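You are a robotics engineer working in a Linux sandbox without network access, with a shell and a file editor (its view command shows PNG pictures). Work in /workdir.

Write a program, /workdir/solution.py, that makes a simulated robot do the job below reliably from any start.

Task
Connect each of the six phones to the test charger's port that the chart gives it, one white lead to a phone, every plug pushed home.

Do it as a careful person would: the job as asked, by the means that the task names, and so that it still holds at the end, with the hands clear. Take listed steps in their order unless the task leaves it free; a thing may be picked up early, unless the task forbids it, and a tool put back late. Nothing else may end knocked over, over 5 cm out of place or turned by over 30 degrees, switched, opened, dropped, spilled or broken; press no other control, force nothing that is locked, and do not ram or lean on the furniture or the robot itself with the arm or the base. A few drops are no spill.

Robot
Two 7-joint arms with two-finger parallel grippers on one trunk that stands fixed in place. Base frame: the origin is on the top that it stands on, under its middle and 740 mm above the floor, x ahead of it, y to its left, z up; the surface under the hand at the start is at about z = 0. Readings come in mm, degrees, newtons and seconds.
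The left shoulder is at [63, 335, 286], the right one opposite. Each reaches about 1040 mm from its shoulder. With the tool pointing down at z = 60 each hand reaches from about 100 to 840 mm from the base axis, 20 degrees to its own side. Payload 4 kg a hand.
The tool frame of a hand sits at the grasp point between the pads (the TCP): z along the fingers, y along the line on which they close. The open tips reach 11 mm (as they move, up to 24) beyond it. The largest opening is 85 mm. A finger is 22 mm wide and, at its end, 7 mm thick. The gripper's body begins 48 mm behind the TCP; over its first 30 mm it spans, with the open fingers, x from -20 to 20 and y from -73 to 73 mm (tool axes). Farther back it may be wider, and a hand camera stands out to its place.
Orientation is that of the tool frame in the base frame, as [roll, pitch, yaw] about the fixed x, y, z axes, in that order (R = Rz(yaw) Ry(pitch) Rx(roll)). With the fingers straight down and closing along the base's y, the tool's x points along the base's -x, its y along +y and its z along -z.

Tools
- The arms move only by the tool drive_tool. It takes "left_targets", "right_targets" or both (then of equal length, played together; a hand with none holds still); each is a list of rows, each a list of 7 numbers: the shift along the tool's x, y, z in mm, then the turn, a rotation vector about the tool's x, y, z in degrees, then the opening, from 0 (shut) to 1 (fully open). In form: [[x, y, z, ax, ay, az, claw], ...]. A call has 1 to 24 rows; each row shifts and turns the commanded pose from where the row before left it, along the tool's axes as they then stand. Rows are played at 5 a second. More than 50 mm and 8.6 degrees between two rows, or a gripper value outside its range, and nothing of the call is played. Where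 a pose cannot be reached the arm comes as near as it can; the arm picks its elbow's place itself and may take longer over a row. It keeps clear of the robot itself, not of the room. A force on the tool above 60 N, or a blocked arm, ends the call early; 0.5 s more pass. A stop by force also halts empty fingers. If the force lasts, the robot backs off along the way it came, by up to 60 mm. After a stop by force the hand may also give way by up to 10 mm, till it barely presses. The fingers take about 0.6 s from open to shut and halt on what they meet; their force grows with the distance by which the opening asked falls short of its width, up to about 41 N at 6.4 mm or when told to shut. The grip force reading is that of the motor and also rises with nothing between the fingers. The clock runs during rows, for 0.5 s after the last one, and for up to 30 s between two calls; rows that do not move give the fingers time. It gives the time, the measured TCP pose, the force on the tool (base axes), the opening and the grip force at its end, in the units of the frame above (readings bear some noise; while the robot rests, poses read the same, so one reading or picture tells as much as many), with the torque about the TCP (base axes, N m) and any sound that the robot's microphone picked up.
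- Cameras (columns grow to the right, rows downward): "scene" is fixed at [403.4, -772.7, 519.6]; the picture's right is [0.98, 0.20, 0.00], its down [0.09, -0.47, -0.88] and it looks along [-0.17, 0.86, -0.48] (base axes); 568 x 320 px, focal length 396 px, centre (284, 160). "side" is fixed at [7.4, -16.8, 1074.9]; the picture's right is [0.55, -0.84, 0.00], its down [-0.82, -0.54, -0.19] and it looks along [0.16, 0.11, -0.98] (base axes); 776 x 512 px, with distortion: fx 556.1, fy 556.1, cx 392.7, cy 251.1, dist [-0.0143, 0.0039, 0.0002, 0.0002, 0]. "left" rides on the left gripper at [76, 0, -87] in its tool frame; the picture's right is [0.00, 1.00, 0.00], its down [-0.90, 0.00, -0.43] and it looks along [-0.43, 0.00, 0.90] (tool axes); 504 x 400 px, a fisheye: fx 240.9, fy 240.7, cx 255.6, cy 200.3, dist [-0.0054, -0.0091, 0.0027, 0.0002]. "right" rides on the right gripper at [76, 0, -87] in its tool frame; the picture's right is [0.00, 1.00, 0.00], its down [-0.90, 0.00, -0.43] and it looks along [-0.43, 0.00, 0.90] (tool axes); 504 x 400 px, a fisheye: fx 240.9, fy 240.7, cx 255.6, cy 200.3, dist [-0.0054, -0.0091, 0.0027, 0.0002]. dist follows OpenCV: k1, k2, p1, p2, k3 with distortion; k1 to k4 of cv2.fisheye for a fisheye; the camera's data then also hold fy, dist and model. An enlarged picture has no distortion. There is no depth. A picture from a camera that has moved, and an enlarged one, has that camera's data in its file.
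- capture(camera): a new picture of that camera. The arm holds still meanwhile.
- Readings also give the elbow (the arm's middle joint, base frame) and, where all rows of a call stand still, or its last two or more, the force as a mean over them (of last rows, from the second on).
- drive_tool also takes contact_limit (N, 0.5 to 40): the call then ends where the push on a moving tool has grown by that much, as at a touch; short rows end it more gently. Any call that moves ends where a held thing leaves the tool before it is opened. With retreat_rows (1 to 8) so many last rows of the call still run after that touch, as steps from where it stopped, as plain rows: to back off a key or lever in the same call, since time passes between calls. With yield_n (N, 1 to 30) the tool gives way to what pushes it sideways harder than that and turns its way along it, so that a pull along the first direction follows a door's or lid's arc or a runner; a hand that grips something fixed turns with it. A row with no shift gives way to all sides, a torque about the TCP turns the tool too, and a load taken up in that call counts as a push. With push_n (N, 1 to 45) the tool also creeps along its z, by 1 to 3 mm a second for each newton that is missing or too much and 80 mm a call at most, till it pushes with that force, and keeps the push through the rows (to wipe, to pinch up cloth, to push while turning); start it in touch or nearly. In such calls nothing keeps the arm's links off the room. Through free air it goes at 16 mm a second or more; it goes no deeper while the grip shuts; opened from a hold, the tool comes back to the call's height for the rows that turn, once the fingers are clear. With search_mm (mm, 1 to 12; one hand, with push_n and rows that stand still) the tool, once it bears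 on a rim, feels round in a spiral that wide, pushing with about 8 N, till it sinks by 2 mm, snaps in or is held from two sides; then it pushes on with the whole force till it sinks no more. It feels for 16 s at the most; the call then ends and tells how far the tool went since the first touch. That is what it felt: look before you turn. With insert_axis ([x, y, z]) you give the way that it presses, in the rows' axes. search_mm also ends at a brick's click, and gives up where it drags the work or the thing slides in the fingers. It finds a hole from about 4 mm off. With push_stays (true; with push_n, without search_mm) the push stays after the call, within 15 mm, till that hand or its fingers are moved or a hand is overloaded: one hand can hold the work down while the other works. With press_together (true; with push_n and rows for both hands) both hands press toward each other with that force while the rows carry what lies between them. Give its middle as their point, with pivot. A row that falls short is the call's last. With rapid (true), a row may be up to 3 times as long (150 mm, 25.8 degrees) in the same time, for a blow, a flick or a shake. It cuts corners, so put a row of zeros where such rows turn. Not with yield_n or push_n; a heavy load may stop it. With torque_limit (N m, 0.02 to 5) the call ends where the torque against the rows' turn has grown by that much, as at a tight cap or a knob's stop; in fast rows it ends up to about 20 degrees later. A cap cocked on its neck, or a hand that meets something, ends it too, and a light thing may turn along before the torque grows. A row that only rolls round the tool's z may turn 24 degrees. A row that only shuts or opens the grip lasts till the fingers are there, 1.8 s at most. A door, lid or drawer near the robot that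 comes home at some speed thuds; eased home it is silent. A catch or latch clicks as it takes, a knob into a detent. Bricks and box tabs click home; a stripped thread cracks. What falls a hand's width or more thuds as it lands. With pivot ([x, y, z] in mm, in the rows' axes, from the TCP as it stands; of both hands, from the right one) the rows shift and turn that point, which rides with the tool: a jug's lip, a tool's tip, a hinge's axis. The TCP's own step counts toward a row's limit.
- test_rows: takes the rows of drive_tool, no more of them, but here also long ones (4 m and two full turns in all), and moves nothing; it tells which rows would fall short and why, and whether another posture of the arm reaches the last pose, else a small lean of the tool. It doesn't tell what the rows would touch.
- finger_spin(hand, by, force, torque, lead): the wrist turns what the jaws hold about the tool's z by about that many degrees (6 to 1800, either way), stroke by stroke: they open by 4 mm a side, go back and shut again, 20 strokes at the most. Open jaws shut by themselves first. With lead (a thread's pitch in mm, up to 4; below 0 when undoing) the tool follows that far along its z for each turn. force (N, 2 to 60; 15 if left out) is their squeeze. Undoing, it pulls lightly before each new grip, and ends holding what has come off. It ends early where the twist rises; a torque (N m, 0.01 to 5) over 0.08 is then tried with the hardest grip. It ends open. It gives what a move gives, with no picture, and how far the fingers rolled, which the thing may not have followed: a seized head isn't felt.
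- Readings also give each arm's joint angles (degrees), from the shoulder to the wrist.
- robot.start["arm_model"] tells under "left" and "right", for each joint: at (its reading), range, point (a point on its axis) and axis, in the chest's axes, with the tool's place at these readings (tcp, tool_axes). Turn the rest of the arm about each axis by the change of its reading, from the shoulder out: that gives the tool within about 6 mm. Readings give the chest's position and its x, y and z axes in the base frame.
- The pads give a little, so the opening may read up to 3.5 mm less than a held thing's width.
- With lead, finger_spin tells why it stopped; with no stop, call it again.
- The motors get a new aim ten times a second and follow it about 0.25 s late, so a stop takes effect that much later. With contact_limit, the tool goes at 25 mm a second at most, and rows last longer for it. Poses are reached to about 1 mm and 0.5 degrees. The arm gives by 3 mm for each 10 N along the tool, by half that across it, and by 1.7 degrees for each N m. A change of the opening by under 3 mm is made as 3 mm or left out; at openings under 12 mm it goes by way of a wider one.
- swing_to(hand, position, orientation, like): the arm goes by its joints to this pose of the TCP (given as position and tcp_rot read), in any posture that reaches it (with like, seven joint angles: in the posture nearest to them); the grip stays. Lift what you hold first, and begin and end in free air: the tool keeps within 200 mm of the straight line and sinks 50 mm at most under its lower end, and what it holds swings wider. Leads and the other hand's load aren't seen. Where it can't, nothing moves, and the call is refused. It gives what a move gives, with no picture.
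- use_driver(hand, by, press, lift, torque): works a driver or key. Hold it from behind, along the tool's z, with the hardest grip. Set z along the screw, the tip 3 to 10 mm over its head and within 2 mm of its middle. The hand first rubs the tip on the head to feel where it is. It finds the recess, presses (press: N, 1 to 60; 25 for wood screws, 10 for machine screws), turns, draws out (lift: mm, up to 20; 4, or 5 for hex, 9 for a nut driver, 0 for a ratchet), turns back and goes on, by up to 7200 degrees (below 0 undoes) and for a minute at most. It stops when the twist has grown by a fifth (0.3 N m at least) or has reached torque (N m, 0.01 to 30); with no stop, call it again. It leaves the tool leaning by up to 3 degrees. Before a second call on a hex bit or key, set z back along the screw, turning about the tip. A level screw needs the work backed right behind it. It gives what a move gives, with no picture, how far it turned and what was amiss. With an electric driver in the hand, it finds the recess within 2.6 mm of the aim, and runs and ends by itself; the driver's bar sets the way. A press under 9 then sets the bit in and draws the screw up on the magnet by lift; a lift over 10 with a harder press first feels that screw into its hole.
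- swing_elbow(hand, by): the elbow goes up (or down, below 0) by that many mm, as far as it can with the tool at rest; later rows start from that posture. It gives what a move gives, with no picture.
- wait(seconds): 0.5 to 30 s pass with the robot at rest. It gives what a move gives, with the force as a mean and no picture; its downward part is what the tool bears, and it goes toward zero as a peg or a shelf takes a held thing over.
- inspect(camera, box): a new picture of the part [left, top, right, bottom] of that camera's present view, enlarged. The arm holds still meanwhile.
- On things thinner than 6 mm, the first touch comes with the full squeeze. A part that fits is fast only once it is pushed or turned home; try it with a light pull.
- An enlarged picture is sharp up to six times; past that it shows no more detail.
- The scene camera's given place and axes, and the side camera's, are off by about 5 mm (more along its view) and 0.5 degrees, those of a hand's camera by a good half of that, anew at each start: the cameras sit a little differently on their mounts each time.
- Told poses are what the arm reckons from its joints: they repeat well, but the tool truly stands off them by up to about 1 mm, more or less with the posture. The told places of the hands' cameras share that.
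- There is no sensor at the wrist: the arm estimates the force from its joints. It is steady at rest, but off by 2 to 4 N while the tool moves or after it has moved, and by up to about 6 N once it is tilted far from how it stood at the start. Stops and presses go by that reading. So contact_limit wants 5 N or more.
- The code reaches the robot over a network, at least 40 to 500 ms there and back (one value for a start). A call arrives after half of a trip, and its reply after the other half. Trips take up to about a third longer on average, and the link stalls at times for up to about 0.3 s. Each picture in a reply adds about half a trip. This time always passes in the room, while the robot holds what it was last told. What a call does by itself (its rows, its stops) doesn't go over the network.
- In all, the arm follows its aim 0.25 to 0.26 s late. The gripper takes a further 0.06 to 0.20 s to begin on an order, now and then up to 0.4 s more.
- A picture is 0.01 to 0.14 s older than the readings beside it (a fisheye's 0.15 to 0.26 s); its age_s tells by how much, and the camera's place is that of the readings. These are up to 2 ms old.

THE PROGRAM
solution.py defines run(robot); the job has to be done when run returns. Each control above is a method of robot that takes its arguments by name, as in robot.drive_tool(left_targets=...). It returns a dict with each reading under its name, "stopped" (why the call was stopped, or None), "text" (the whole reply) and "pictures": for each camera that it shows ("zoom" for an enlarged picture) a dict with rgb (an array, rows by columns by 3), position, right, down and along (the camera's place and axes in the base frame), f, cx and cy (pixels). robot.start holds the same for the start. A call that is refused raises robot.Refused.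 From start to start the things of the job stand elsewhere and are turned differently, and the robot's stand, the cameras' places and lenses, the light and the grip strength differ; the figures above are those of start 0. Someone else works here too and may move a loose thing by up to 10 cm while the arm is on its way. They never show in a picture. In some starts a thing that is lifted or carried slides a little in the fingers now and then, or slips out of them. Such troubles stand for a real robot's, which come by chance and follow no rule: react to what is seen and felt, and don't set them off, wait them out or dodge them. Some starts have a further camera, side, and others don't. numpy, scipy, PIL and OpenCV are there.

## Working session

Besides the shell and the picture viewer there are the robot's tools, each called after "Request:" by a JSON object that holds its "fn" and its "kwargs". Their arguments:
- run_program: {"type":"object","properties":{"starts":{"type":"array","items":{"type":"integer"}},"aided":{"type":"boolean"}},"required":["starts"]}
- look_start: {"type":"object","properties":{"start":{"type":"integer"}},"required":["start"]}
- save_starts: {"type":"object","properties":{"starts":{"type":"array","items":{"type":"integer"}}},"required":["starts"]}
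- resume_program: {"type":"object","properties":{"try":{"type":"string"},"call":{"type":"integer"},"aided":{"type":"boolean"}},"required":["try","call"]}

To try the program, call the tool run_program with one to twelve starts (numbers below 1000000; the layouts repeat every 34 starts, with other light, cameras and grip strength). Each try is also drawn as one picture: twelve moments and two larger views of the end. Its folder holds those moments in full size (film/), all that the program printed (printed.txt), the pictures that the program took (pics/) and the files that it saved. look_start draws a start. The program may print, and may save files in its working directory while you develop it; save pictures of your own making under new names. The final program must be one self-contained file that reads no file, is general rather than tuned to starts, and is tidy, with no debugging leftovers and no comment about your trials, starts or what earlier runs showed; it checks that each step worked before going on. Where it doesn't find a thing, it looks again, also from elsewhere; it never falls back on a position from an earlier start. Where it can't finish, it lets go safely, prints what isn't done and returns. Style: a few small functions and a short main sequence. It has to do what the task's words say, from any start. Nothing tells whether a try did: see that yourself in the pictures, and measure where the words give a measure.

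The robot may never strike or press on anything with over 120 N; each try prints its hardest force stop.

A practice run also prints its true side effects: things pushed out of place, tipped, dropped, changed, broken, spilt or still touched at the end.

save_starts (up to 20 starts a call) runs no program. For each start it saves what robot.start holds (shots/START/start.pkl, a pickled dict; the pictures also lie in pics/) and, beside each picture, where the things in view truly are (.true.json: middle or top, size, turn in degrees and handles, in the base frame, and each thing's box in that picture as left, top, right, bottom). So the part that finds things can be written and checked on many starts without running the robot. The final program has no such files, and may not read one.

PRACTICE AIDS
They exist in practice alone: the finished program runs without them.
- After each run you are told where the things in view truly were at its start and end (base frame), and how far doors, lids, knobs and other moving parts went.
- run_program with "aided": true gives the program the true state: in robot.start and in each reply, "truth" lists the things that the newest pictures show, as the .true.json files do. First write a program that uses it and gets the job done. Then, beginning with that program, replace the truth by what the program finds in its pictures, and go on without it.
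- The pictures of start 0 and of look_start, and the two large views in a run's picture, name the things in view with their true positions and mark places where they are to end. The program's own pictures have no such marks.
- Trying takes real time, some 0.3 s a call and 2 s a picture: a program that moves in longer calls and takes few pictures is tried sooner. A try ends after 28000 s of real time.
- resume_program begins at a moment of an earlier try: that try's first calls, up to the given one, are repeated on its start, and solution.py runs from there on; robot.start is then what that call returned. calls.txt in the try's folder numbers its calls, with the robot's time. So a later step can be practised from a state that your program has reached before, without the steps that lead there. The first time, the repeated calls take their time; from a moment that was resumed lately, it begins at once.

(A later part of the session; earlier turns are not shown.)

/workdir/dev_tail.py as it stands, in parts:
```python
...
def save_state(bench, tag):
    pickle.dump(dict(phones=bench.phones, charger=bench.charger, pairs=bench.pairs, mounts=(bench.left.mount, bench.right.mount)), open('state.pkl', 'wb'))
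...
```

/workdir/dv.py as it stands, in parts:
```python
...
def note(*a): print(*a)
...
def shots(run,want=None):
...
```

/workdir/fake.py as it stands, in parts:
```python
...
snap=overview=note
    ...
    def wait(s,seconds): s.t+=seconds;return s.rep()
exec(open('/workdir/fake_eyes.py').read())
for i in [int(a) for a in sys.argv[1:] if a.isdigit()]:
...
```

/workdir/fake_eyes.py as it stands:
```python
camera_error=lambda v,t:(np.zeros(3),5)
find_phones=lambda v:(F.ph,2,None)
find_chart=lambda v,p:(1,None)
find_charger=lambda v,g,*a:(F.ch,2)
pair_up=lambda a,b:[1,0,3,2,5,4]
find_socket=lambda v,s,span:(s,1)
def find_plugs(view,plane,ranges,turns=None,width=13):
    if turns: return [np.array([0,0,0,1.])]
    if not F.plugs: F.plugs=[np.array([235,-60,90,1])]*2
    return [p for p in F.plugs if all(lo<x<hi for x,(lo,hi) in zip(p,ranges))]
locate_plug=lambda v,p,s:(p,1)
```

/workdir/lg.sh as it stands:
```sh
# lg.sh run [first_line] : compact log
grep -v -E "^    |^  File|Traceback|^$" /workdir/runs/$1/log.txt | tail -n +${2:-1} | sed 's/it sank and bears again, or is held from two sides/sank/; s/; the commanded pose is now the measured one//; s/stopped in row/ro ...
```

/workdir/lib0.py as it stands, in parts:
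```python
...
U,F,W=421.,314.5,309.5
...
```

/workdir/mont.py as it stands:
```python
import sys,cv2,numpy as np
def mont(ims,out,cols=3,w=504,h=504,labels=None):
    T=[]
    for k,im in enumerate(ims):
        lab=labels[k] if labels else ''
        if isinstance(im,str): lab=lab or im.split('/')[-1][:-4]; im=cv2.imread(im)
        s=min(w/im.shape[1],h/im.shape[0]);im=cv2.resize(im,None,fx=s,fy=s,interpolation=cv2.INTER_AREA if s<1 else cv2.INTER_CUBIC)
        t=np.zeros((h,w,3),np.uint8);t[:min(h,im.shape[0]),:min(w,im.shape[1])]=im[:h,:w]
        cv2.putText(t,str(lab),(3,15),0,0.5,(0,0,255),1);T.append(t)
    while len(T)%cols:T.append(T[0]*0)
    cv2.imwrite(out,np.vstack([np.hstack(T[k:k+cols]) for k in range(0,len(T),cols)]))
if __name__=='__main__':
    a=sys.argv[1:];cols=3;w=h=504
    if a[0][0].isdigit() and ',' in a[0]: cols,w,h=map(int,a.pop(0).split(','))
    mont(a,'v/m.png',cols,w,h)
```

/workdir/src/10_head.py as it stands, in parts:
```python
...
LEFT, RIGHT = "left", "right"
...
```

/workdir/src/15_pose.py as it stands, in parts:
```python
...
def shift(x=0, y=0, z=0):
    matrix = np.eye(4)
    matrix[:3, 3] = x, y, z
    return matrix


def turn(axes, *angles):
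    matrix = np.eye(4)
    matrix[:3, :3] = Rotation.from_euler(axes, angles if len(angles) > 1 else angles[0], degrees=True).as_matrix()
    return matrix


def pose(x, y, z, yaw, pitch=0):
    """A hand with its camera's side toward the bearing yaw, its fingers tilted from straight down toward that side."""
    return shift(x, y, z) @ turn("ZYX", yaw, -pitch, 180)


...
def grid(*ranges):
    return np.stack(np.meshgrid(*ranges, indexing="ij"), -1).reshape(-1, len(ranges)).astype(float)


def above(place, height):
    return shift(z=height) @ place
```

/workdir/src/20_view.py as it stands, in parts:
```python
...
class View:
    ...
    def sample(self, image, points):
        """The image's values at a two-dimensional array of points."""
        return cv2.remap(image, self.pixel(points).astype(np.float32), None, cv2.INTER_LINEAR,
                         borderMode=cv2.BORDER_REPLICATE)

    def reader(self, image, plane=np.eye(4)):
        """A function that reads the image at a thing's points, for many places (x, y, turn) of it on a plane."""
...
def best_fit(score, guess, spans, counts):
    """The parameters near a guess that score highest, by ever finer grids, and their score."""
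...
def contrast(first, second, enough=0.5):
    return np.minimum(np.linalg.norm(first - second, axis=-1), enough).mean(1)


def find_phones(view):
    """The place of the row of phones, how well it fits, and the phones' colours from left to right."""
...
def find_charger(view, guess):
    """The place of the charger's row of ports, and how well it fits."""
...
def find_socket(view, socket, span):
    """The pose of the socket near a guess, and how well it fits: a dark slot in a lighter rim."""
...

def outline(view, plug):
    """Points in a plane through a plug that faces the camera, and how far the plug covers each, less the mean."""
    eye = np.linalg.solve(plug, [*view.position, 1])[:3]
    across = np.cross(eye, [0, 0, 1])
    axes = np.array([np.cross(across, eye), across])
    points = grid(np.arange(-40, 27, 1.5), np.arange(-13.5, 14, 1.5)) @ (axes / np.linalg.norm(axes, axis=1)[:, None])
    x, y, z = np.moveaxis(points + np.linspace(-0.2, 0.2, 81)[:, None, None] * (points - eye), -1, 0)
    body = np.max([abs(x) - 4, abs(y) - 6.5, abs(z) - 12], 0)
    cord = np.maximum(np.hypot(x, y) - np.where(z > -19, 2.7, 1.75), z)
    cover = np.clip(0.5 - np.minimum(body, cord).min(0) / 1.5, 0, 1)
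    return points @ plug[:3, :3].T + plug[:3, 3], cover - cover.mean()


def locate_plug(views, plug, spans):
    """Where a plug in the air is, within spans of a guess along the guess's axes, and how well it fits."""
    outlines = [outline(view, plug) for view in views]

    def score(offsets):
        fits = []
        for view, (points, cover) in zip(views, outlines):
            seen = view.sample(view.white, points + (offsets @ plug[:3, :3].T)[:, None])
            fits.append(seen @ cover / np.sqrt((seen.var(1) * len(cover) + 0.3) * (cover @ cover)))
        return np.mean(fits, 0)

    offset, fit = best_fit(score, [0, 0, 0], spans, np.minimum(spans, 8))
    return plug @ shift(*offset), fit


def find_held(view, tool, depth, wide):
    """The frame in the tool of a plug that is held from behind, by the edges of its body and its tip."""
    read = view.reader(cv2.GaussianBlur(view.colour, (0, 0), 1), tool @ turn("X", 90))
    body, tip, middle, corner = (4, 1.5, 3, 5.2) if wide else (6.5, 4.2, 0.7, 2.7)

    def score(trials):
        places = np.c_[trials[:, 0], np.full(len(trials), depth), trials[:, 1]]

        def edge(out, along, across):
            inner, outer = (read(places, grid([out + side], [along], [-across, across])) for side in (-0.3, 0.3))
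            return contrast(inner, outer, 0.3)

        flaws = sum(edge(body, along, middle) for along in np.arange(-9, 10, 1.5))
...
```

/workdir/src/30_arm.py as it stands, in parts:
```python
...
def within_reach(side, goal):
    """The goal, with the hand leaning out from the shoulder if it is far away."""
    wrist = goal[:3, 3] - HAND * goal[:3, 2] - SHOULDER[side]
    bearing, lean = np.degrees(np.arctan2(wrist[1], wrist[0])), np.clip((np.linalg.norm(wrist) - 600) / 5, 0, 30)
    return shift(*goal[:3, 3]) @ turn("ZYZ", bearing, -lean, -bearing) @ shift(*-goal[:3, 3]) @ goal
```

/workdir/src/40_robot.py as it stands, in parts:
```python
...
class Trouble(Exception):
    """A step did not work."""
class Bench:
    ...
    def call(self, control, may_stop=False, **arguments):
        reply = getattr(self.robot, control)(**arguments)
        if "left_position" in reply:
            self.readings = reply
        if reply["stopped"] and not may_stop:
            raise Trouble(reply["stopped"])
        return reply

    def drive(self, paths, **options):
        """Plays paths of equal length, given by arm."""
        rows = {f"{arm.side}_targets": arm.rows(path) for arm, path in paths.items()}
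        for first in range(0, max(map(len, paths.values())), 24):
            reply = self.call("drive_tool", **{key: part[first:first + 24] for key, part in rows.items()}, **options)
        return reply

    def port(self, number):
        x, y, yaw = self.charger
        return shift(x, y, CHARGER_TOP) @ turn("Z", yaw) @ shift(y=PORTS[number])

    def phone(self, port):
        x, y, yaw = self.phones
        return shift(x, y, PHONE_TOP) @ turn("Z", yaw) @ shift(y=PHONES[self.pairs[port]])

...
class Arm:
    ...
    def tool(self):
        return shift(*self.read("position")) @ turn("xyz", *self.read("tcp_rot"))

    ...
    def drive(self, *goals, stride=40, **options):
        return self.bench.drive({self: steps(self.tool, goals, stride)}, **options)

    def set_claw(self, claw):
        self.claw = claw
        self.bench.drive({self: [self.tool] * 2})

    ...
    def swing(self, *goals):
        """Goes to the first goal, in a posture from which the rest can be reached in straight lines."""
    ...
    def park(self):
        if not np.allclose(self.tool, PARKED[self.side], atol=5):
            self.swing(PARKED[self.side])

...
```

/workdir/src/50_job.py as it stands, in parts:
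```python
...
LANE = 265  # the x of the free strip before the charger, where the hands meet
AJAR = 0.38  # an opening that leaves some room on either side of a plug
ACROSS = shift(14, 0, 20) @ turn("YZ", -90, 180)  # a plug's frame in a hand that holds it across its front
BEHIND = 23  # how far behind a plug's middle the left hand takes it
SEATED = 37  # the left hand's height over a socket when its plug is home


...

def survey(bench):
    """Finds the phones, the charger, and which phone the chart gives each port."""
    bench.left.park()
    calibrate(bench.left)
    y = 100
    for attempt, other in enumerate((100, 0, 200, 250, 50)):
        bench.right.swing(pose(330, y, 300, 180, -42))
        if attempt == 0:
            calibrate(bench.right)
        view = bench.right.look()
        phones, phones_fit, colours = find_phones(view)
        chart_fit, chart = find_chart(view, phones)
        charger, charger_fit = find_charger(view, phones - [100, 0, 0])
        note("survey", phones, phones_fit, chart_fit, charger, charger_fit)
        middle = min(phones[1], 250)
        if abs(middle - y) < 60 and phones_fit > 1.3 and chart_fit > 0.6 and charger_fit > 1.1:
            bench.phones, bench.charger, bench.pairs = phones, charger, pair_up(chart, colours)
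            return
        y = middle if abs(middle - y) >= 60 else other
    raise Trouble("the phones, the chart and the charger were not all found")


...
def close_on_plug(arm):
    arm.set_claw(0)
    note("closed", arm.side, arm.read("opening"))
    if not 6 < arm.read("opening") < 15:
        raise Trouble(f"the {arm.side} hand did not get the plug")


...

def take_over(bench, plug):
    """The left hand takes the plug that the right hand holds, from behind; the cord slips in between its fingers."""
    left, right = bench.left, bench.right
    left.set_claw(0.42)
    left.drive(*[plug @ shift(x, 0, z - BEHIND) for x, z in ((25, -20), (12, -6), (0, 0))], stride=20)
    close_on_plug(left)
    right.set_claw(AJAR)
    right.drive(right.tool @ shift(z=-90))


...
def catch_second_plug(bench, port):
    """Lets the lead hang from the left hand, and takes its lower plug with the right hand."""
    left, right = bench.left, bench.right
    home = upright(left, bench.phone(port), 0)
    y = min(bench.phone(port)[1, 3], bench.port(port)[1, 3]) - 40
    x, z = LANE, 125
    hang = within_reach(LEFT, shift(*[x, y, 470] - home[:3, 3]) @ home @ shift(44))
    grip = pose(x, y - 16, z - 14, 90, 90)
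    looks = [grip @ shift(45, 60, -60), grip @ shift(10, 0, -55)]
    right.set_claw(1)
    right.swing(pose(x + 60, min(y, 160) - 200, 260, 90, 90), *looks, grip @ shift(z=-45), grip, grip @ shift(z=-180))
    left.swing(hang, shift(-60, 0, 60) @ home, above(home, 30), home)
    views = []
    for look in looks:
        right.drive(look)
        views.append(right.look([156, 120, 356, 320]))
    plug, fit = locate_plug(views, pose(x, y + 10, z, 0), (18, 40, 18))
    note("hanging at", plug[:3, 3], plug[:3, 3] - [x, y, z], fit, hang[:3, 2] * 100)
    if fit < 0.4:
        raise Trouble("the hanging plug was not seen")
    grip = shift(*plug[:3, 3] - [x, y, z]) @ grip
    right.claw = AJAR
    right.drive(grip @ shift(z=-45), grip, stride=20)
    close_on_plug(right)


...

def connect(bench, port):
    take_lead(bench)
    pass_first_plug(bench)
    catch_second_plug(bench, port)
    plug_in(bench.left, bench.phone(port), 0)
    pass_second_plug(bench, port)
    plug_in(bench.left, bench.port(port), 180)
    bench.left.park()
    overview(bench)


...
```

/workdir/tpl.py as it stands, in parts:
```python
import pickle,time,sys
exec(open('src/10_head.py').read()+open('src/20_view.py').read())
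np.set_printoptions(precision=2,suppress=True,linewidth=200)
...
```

```bash
cd /workdir; bash lg.sh 017_start4 | cut -c11-; bash lg.sh 018_start0 | cut -c11-; python3 mont.py 5,300,300 $(ls runs/017_start4/pics/*zoom.png | tail -5) $(ls runs/018_start0/pics/*zoom.png | tail -5)
```

```text
socket [467.6 215.0 146.5] 2.37
probe 0 15 [0.49 15.2 -7.4] [0.80 0.00 0.80] -7.40 [0.70 0.20 0.80] True
probe 0 15 [-0.01 15.7 -7.5] [0.60 1.10 -0.10] -7.60 [-0.10 0.80 -1.40] True
probe -3.50 0 [-3.0 0.58 -7.5] [0.40 1.10 -0.60] -7.50 [0.20 1.00 -0.80] True
probe -3.00 0 [-2.9 -0.52 -7.5] [0.30 0.10 2.0] -7.50 [0.30 -0.10 2.0] True
probe -2.50 0 [-1.8 0.38 -6.3] [-2.1 -0.30 0.90] -6.20 [-1.40 0.30 1.50] True
probe -2.00 0 [-1.41 0.08 -6.1] [-1.50 -1.40 1.10] -6.10 [-1.6 -1.20 1.10] True
probe -1.50 0 [-1.41 -0.12 -6.2] [1.10 -0.20 0.50] -6.20 [0.70 -0.50 0.60] True
probe -1.00 0 [-0.81 0.18 -6.0] [0.50 -1.40 -2.7] -6.10 [-0.30 -1.00 -1.00] True
probe -0.50 0 [0.29 0.58 -6.0] [-1.30 -0.60 -0.70] -6.30 [-2.0 -0.90 -0.60] True
probe 0.00 0 [0.09 0.18 -5.9] [1.00 0.10 1.00] -5.90 [1.10 -0.30 1.10] True
probe 0.50 0 [0.39 0.18 -6.2] [0.60 1.20 0.90] -6.20 [0.80 1.10 0.60] True
probe -1.50 -1.50 [-1.11 -1.22 -6.4] [0.00 -0.30 -1.10] -6.50 [0.00 -1.50 -0.20] True
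probe -1.50 -1 [-0.71 -0.32 -6.1] [-1.50 1.20 -0.40] -6.20 [-1.7 0.20 -1.10] True
probe -1.50 -0.50 [-0.91 0.08 -6.3] [-1.7 -2.4 -0.10] -6.30 [-1.6 -2.6 -0.10] True
probe -1.50 0.50 [-1.01 0.28 -6.1] [-0.20 0.10 0.00] -6.10 [-0.20 0.10 0.00] True
probe -1.50 1 [-0.71 0.78 -5.9] [1.30 1.00 2.6] -6.00 [1.40 1.30 2.6] True
probe -1.50 1.50 [-0.31 0.68 -6.0] [-1.8 2.1 1.7] -6.30 [-1.8 2.3 1.40] True
probe 0 15 [-0.31 6.2 -10.8] [2.4 -14.7 0.40] -10.80 [2.3 -15.1 0.60] True
END real 320.68
socket [334.3 129.2 38.5] 1.98
probe 0 15 [1.12 14.3 -6.3] [-0.10 -0.60 0.20] -6.20 [0.20 -0.80 0.00] True
probe 0 15 [-0.06 15.2 -6.2] [0.40 -0.10 0.50] -6.20 [0.60 0.20 0.20] True
probe -1 0 [-0.79 -0.59 -6.3] [-1.50 -0.30 1.30] -6.30 [-1.8 -0.50 1.10] True
probe -0.50 0 [-1.08 -0.18 -5.2] [-0.10 0.70 0.10] -5.20 [-0.40 0.60 0.10] True
probe 0 0 [0.52 -0.02 -5.0] [0.10 -0.20 0.10] -5.00 [0.00 -0.30 0.00] True
probe 0.50 0 [0.42 -0.41 -5.2] [0.20 0.30 -0.10] -5.20 [0.20 0.20 0.00] True
probe 1 0 [1.32 -0.43 -5.5] [-0.40 0.80 0.50] -5.50 [-0.40 0.80 0.20] True
probe 1.50 0 [1.33 0.47 -5.4] [-0.20 -0.70 1.00] -5.40 [-0.30 -0.60 0.90] True
probe 2 0 [2.1 -0.45 -5.3] [-0.90 -0.50 0.10] -5.30 [-0.80 -0.40 0.00] True
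probe 2.50 0 [2.0 0.25 -5.0] [0.60 0.40 0.90] -5.00 [0.60 0.30 0.90] True
probe 3 0 [2.9 -0.57 -5.2] [-0.30 0.70 0.60] -5.20 [-0.30 0.70 0.30] True
probe 1 -1.50 [1.6 -1.04 -5.7] [-0.50 -0.70 0.00] -5.70 [-0.70 -0.30 -0.20] True
probe 1 -1 [1.39 -1.44 -6.0] [0.30 -0.20 1.6] -6.00 [0.50 -0.40 1.30] True
probe 1 -0.50 [1.5 -0.64 -5.2] [-0.20 -0.60 1.10] -5.20 [-0.10 -0.80 0.60] True
probe 1 0.50 [0.94 0.87 -4.9] [0.20 1.20 -0.90] -4.90 [0.20 1.00 -0.90] True
probe 1 1 [1.03 0.37 -5.1] [0.40 -0.50 1.6] -5.10 [0.30 -0.50 1.6] True
probe 1 1.50 [1.07 2.2 -6.1] [-1.40 0.40 0.80] -6.10 [-1.00 0.50 0.50] True
probe 0 15 [0.13 14.6 -5.8] [-0.20 0.20 1.00] -5.80 [-0.10 0.20 0.70] True
END real 545.22
```

View /workdir/v/m.png

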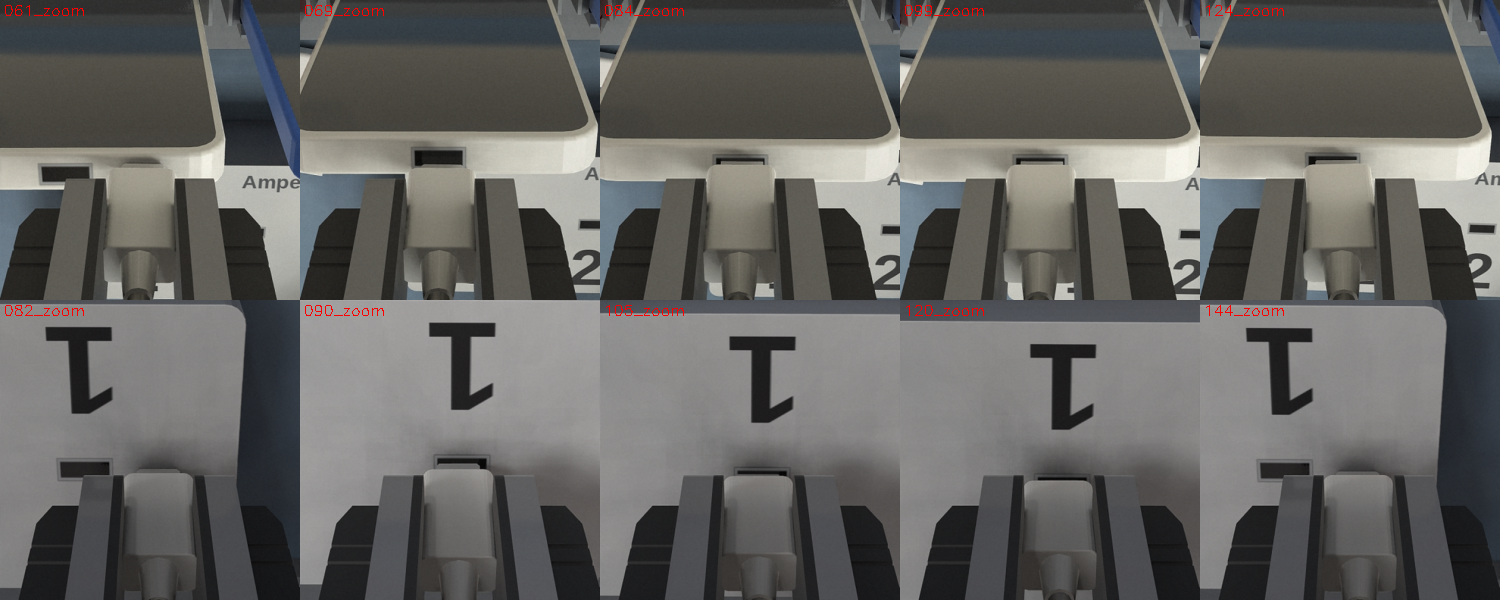

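```bash
cd /workdir
python3 - <<'E'
s=open('src/20_view.py').read()
a=s.index("def outline(")
s=s[:a]+'''def outline(view, plug):
    """A mesh of points through a plug that faces the camera, and how far the plug covers each."""
    eye = np.linalg.solve(plug, [*view.position, 1])[:3]
    across = np.cross(eye, [0, 0, 1])
    axes = np.array([np.cross(across, eye), across])
    points = grid(np.arange(-36, 24, 1.5), np.arange(-12, 13, 1.5)) @ (axes / np.linalg.norm(axes, axis=1)[:, None])
    x, y, z = np.moveaxis(points + np.linspace(-0.2, 0.2, 161)[:, None, None] * (points - eye), -1, 0)
    body = np.max([abs(x) - 3.7, abs(y) - 6.2, abs(z) - 11.7], 0)
    cord = np.maximum(np.hypot(x, y) - np.where(z > -19, 2.5, 1.75), z)
    cover = np.clip(0.5 - np.minimum(body, cord).min(0) / 2, 0, 1)
    return points @ plug[:3, :3].T + plug[:3, 3], cover.reshape(40, -1)


def locate_plug(views, plug, spans):
    """Where a plug in the air is, within spans of a guess along the guess's axes, and how well its outline fits."""
    outlines = [(view, cv2.GaussianBlur(view.white, (0, 0), 1.5), *outline(view, plug)) for view in views]

    def score(offsets):
        fits = []
        for view, image, points, cover in outlines:
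            seen = view.sample(image, points + (offsets @ plug[:3, :3].T)[:, None]).reshape(-1, *cover.shape)
            for axis in (-1, -2):
                edges = np.diff(cover, axis=axis)
                fits.append((np.tanh(np.diff(seen, axis=axis) / 0.08) * edges).sum((1, 2)) / abs(edges).sum())
        return np.mean(fits, 0)

    offset, fit = best_fit(score, [0, 0, 0], spans, np.ceil(np.divide(spans, 2.5)))
    return plug @ shift(*offset), fit


def find_held(view, tool, depth, wide):
    """The frame in the tool of a plug that is held from behind, by the edges of its body and its tip."""
    read = view.reader(cv2.GaussianBlur(view.colour, (0, 0), 1), tool @ turn("X", 90))
    body, tip, middle, corner = (4, 1.2, 3, 5.2) if wide else (6.5, 4.1, 0.7, 2.7)

    def score(trials):
        places = np.c_[trials[:, 0], np.full(len(trials), depth), trials[:, 1]]

        def edge(out, along, across):
            inner, outer = (read(places, grid([out + side], [along], [-across, across])) for side in (-0.3, 0.3))
            return contrast(inner, outer, 0.3)

        flaws = np.sort([edge(body, along, middle) for along in np.arange(-9, 10)], 0)[-2:].sum(0)
        return (edge(tip, 18.2, middle) - edge(tip, 18.2, corner) + edge(body, 11.7, middle) + edge(body, 11.3, corner)
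                + 2 * edge(body, -11.7, middle) - flaws - (trials[:, 1] / 40) ** 2)

    (x, lean), fit = best_fit(score, [0, 0], [9, 20], [45, 20])
    return shift(x, 0, depth) @ turn("Y", -lean), fit
'''
open('src/20_view.py','w').write(s)
E
python3 - <<'E'
exec(open('/workdir/dv.py').read())
for run,ns in(('016_start8',(42,59,98)),('016_start0',(42,59,98)),('016_start4',(41,))):
    for v in shots(run,ns):
        T=v.T['left'];H,f2=find_held(v,T,23,True)
        print('held x %.1f lean %.1f fit %.2f tip %.1f'%(H[0,3],np.degrees(np.arcsin(H[0,2])),f2,(H@[0,0,19,1])[0]),end='; ')
for run,ns in(('016_start8',(23,25)),('016_start8',(80,82)),('016_start0',(22,23,24,25,26)),('016_start4',(22,23,24,25,26)),('016_start8',(50,51)),('016_start8',(106,107)),('016_start0',(50,51)),('015_start4',(40,42)),('016_start8',(36,38)),('016_start0',(36,38)),('016_start4',(35,37)),('016_start8',(92,94))):
    V=shots(run,ns);Tr=V[0].T['right'];sp=(6,14,8)
    if V[0].cam==V[1].cam: g=pose(265,V[0].T['left'][1,3]+10,125,0);sp=(18,40,18)
    elif Tr[2,3]>300: g=Tr@shift(14,0,20)@turn('YZ',-90,180)
    else: g=pose(*(Tr@[14,0,12,1])[:3],180)
    t=time.time();F,f=locate_plug(V,g,sp);print(run,ns,F[:3,3],round(f,2),round(time.time()-t,1),[F[:3,3]-p['centre'] for v in V for p in v.r['truth'] if 'plug' in p['name'] and np.linalg.norm(p['centre']-F[:3,3])<25])
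E
```

```text
held x -0.1 lean -0.1 fit 1.22 tip -0.2; held x -1.0 lean -0.1 fit 0.92 tip -1.0; held x 1.2 lean -0.4 fit 1.18 tip 1.0; held x 0.2 lean 0.3 fit 1.31 tip 0.3; held x -0.6 lean 0.8 fit 0.87 tip -0.4; held x 0.4 lean -0.4 fit 1.30 tip 0.3; held x 1.5 lean 0.7 fit 1.36 tip 1.7; 016_start8 (23, 25) [265.8  160.75 452.39] 0.47 0.2 [array([ 0.8 , -0.25, -0.61]), array([ 0.8 , -0.25, -1.61])]
016_start8 (80, 82) [264.5  159.89 451.91] 0.48 0.1 [array([-0.5 , -0.11, -2.09]), array([-0.5 , -0.11, -2.09])]Traceback (most recent call last):
  File "<stdin>", line 8, in <module>
IndexError: list index out of range
```

```bash
cd /workdir; python3 - <<'E'
exec(open('/workdir/dv.py').read())
for run,ns in(('016_start0',range(20,28)),('016_start4',range(20,28)),('016_start8',(50,51)),('016_start8',(106,107)),('016_start0',(50,51)),('015_start4',(40,42)),('016_start8',(36,38)),('016_start0',(36,38)),('016_start4',(35,37)),('016_start8',(92,94))):
    V=shots(run,ns);Tr=V[0].T['right'];sp=(6,14,8)
    if V[0].cam==V[1].cam: g=pose(265,V[0].T['left'][1,3]+10,125,0);sp=(18,40,18)
    elif Tr[2,3]>300: g=Tr@shift(14,0,20)@turn('YZ',-90,180)
    else: g=pose(*(Tr@[14,0,12,1])[:3],180)
    t=time.time();F,f=locate_plug(V,g,sp);print(run,ns,F[:3,3],round(f,2),round(time.time()-t,1),*[(F[:3,3]-p['centre']).round(1) for v in V for p in v.r['truth'] if 'plug' in p['name'] and np.linalg.norm(p['centre']-F[:3,3])<25])
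E
```

```text
016_start0 range(20, 28) [265.63 159.08 453.8 ] 0.57 0.2 [0.6 0.1 0.8] [ 0.6 -0.9  0.8]
016_start4 range(20, 28) [265.3  158.93 456.35] 0.59 0.2 [-0.7 -1.1  2.3] [-0.7 -1.1  2.3]
016_start8 (50, 51) [269.75  83.57 129.07] 0.36 0.2 [-0.3 -1.4  2.1] [-1.3 -1.4  2.1]
016_start8 (106, 107) [267.63  22.61 126.79] 0.47 0.2 [-0.4 -1.4  1.8] [-0.4 -1.4  1.8]
016_start0 (50, 51) [270.76 114.53 119.78] 0.4 0.1 [-0.2 10.5 -7.2] [-0.2 10.5 -7.2]
015_start4 (40, 42) [269.33 161.59 126.42] 0.72 1.4 [ 0.3  1.6 -0.6] [ 0.3  1.6 -0.6]
016_start8 (36, 38) [271.33  91.65 124.  ] 0.46 1.3 [-0.7  3.7 -3. ] [-0.7  8.7 -3. ]
016_start0 (36, 38) [272.58 105.44 129.  ] 0.49 1.2 [ 1.6 -2.6  1. ] [0.6 1.4 2. ]
016_start4 (35, 37) [268.17 163.34 124.  ] 0.65 1.3 [ 0.2  3.3 -2. ] [ 0.2  3.3 -2. ]
016_start8 (92, 94) [270.08  28.5  124.08] 0.44 1.1 [ 1.1 -4.5 -0.9] [ 0.1  2.5 -0.9]
```

```bash
cd /workdir; python3 - <<'E'
s=open('src/20_view.py').read()
s=s.replace('''            for axis in (-1, -2):
''','''            seen -= seen.mean((1, 2), keepdims=True)
            fits.append((seen * cover).sum((1, 2)) / np.sqrt(((seen ** 2).sum((1, 2)) + 0.3) * cover.var() * cover.size))
            for axis in (-1, -2):
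''')
open('src/20_view.py','w').write(s)
s=open('src/50_job.py').read()
s=s.replace("SEATED = 37  # the left hand's height over a socket when its plug is home\n","SEATED = 12  # how high a plug's middle stands over its socket when it is home\nFINGERS = [196, 160, 316, 280]  # the part of a hand camera's picture that shows what lies between the fingers\n")
a=s.index("def take_over(");b=s.index("def connect(")
s=s[:a]+'''def take_over(bench, plug, *then):
    """The left hand takes the plug that the right hand holds, from behind; the cord slips in between its fingers."""
    left, right = bench.left, bench.right
    left.claw = 0.42
    left.swing(plug @ shift(25, 0, -70 - BEHIND), plug @ shift(z=-BEHIND), *then)
    left.set_claw(0.42)
    seen, fit = locate_plug([left.look(FINGERS), right.look(FINGERS)], plug, (7, 10, 7))
    note("held by right", (np.linalg.inv(plug) @ seen)[:3, 3], fit)
    if fit > 0.3:
        plug = seen
    left.drive(*[plug @ shift(x, 0, z - BEHIND) for x, z in ((25, -70), (25, -20), (12, -6), (0, 0))], stride=20)
    close_on_plug(left)
    right.set_claw(AJAR)


def pass_first_plug(bench):
    right = bench.right
    give = pose(LANE, 160, 455, 90, 60) @ shift(*-ACROSS[:3, 3])
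    right.swing(give, give @ shift(z=-90))
    take_over(bench, right.tool @ ACROSS)
    right.drive(give @ shift(z=-90))


def seated(arm, socket, yaw):
    """The pose in which the left hand has its plug home in a socket."""
    return socket @ pose(0, 0, SEATED + BEHIND, yaw if arm.read("opening") > 10.5 else -90)


def catch_second_plug(bench, port):
    """Lets the lead hang from the left hand, and takes its lower plug with the right hand."""
    left, right = bench.left, bench.right
    home = seated(left, bench.phone(port), 0)
    spot = np.array([LANE, min(bench.phone(port)[1, 3], bench.port(port)[1, 3]) - 40, 125])
    grip = pose(*spot, 90, 90) @ shift(-14, 0, -15)
    looks = [grip @ shift(45, 60, -60), grip @ shift(10, 0, -55)]
    right.swing(pose(LANE + 60, min(spot[1], 160) - 200, 260, 90, 90), *looks, grip, grip @ shift(z=-180))
    left.swing(within_reach(LEFT, shift(*spot - home[:3, 3]) @ home @ shift(40, 0, -345)), shift(-60, 0, 60) @ home, above(home, 30), home)
    right.claw, views = 1, []
    for look, settling in zip(looks, (4, 0)):
        right.drive(look, *[look] * 5 * settling)
        views.append(right.look([156, 120, 356, 320]))
    plug, fit = locate_plug(views, pose(*spot + [0, 5, 0], 0), (18, 35, 15))
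    note("hanging at", plug[:3, 3] - spot, fit, left.tool[:3, 2] * 100)
    if fit < 0.3:
        raise Trouble("the hanging plug was not seen")
    grip = shift(*plug[:3, 3] - spot) @ grip
    right.claw = AJAR
    right.drive(grip @ shift(z=-45), grip, stride=20)
    close_on_plug(right)


def plug_in(arm, socket, yaw):
    """Pushes the left hand's plug home, and lets go of it."""
    home = seated(arm, socket, yaw)
    arm.drive(above(home, 30))
    view = arm.look([214, 178, 298, 262])
    socket, fit = find_socket(view, socket, 12)
    held, held_fit = find_held(view, arm.tool, BEHIND, arm.read("opening") > 10.5)
    note("socket", socket[:3, 3], fit, "held", held[0, 3], np.degrees(held[0, 2]), held_fit)
    if fit < 0.8:
        raise Trouble("the socket was not seen")
    home = seated(arm, socket, yaw) @ shift(z=BEHIND) @ np.linalg.inv(held)
    arm.drive(above(home, 13))
    arm.drive(above(home, 1), contact_limit=6, may_stop=True)
    note("touch", (np.linalg.inv(home) @ arm.tool)[:3, 3])
    for force in (14, 20, 26, 32):
        reply = arm.bench.drive({arm: [arm.tool] * 4}, push_n=force, may_stop=True)
        note("pushed", force, (np.linalg.inv(home) @ arm.tool)[:3, 3], "snap" in reply["text"], reply["stopped"])
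        if "snap" in reply["text"]:
            break
    else:
        snap(arm)
        raise Trouble("the plug did not go home")
    arm.set_claw(AJAR)
    arm.drive(above(home, 30), within_reach(LEFT, above(home, 120)))


def plug_phone(bench, port):
    bench.left.drive(shift(-60, 0, 60) @ seated(bench.left, bench.phone(port), 0))
    plug_in(bench.left, bench.phone(port), 0)


def pass_second_plug(bench, port):
    right = bench.right
    plug = pose(*(right.tool @ [14, 0, 15, 1])[:3], 180 if right.read("opening") < 10.5 else 90)
    home = bench.port(port) @ pose(0, 0, SEATED + BEHIND, 180)
    take_over(bench, plug, above(home, 70), home)
    right.drive(right.tool @ shift(z=-180))


def plug_charger(bench, port):
    left = bench.left
    left.drive(above(seated(left, bench.port(port), 180), 70))
    charger, fit = find_charger(left.look(), bench.charger)
    note("charger", charger, fit)
    plug_in(left, bench.port(port), 180)


'''+s[b:]
s=s.replace("    plug_in(bench.left, bench.phone(port), 0)\n    pass_second","    plug_phone(bench, port)\n    pass_second").replace("    plug_in(bench.left, bench.port(port), 180)\n    bench.left.park()","    plug_charger(bench, port)\n    bench.left.park()")
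s=s.replace("    survey(bench)\n","    survey(bench)\n    note(save_state(bench, 0))\n")
s=s.replace('''        right.drive(look, *[look] * 5 * settling)
''','''        right.drive(look)
        bench.call("wait", seconds=settling)
''').replace("zip(looks, (4, 0))","zip(looks, (4, 0.5))")
s=s.replace("    left.claw = 0.42\n","")
s=s.replace("bench.phones, bench.charger, bench.pairs = phones, charger,","bench.phones, bench.charger, bench.pairs = phones, charger,")
open('src/50_job.py','w').write(s)
open('fake_eyes.py','a').write("find_held=lambda v,t,d,w:(shift(z=d),1)\nsave_state=lambda *a:0\n")
exec(open('/workdir/dv.py').read())
for run,ns in(('016_start0',range(20,28)),('016_start4',range(20,28)),('016_start8',(50,51)),('016_start8',(106,107)),('016_start0',(50,51)),('015_start4',(40,42)),('016_start0',(36,38)),('016_start4',(35,37))):
    V=shots(run,ns);Tr=V[0].T['right'];sp=(7,10,7)
    if V[0].cam==V[1].cam: g=pose(265,V[0].T['left'][1,3]+10,125,0);sp=(18,40,18)
    elif Tr[2,3]>300: g=Tr@shift(14,0,20)@turn('YZ',-90,180)
    else: g=pose(*(Tr@[14,0,10,1])[:3],180)
    t=time.time();F,f=locate_plug(V,g,sp);print(run,ns,round(f,2),*[(F[:3,3]-p['centre']).round(1) for v in V[1:] for p in v.r['truth'] if 'plug' in p['name'] and np.linalg.norm(p['centre']-F[:3,3])<25])
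for i in (0,4,8):
    v=[v for v in shots(f'016_start{i}',lambda r:r['name']=='capture' and r['n']<16) if v.T['right'][2,3]==v.T['right'][2,3] and abs(v.T['right'][2,3]-300)<5][-1];p=find_phones(v);print(p[:2],find_charger(v,p[0]-[100,0,0]))
E
OMP_NUM_THREADS=1 python3 fake.py 3 -t | cut -c1-150
```

```text
016_start0 range(20, 28) 0.58 [ 0.6 -0.9  0.7]
016_start4 range(20, 28) 0.63 [-0.7 -1.   2.4]
016_start8 (50, 51) 0.4 [-1.3 -1.4  2.1]
016_start8 (106, 107) 0.54 [ 0.  -0.9  1.3]
016_start0 (50, 51) 0.46 [-0.1 -1.4  1. ]
015_start4 (40, 42) 0.75 [ 0.2  1.7 -0.7]
016_start0 (36, 38) 0.53 [-1.   7.3 -2.8]
016_start4 (35, 37) 0.66 [ 0.2  3.3 -2.1]
(array([420.93,  45.19,   0.  ]), np.float32(1.7277101)) (array([331.75,  24.89,  -0.16]), np.float32(1.7036307))
(array([469.63,  95.56,   0.  ]), np.float32(1.6940383)) (array([372.56,  93.33,  -1.01]), np.float32(1.6295711))
(array([472.78,  -5.33,  -0.38]), np.float32(1.7362299)) (array([362.97,   1.19,  -4.11]), np.float32(1.6605432))
3 [468. 394.   0.] [370. 402.  12.] 12 T 878 cpu 50 fetches 3
```

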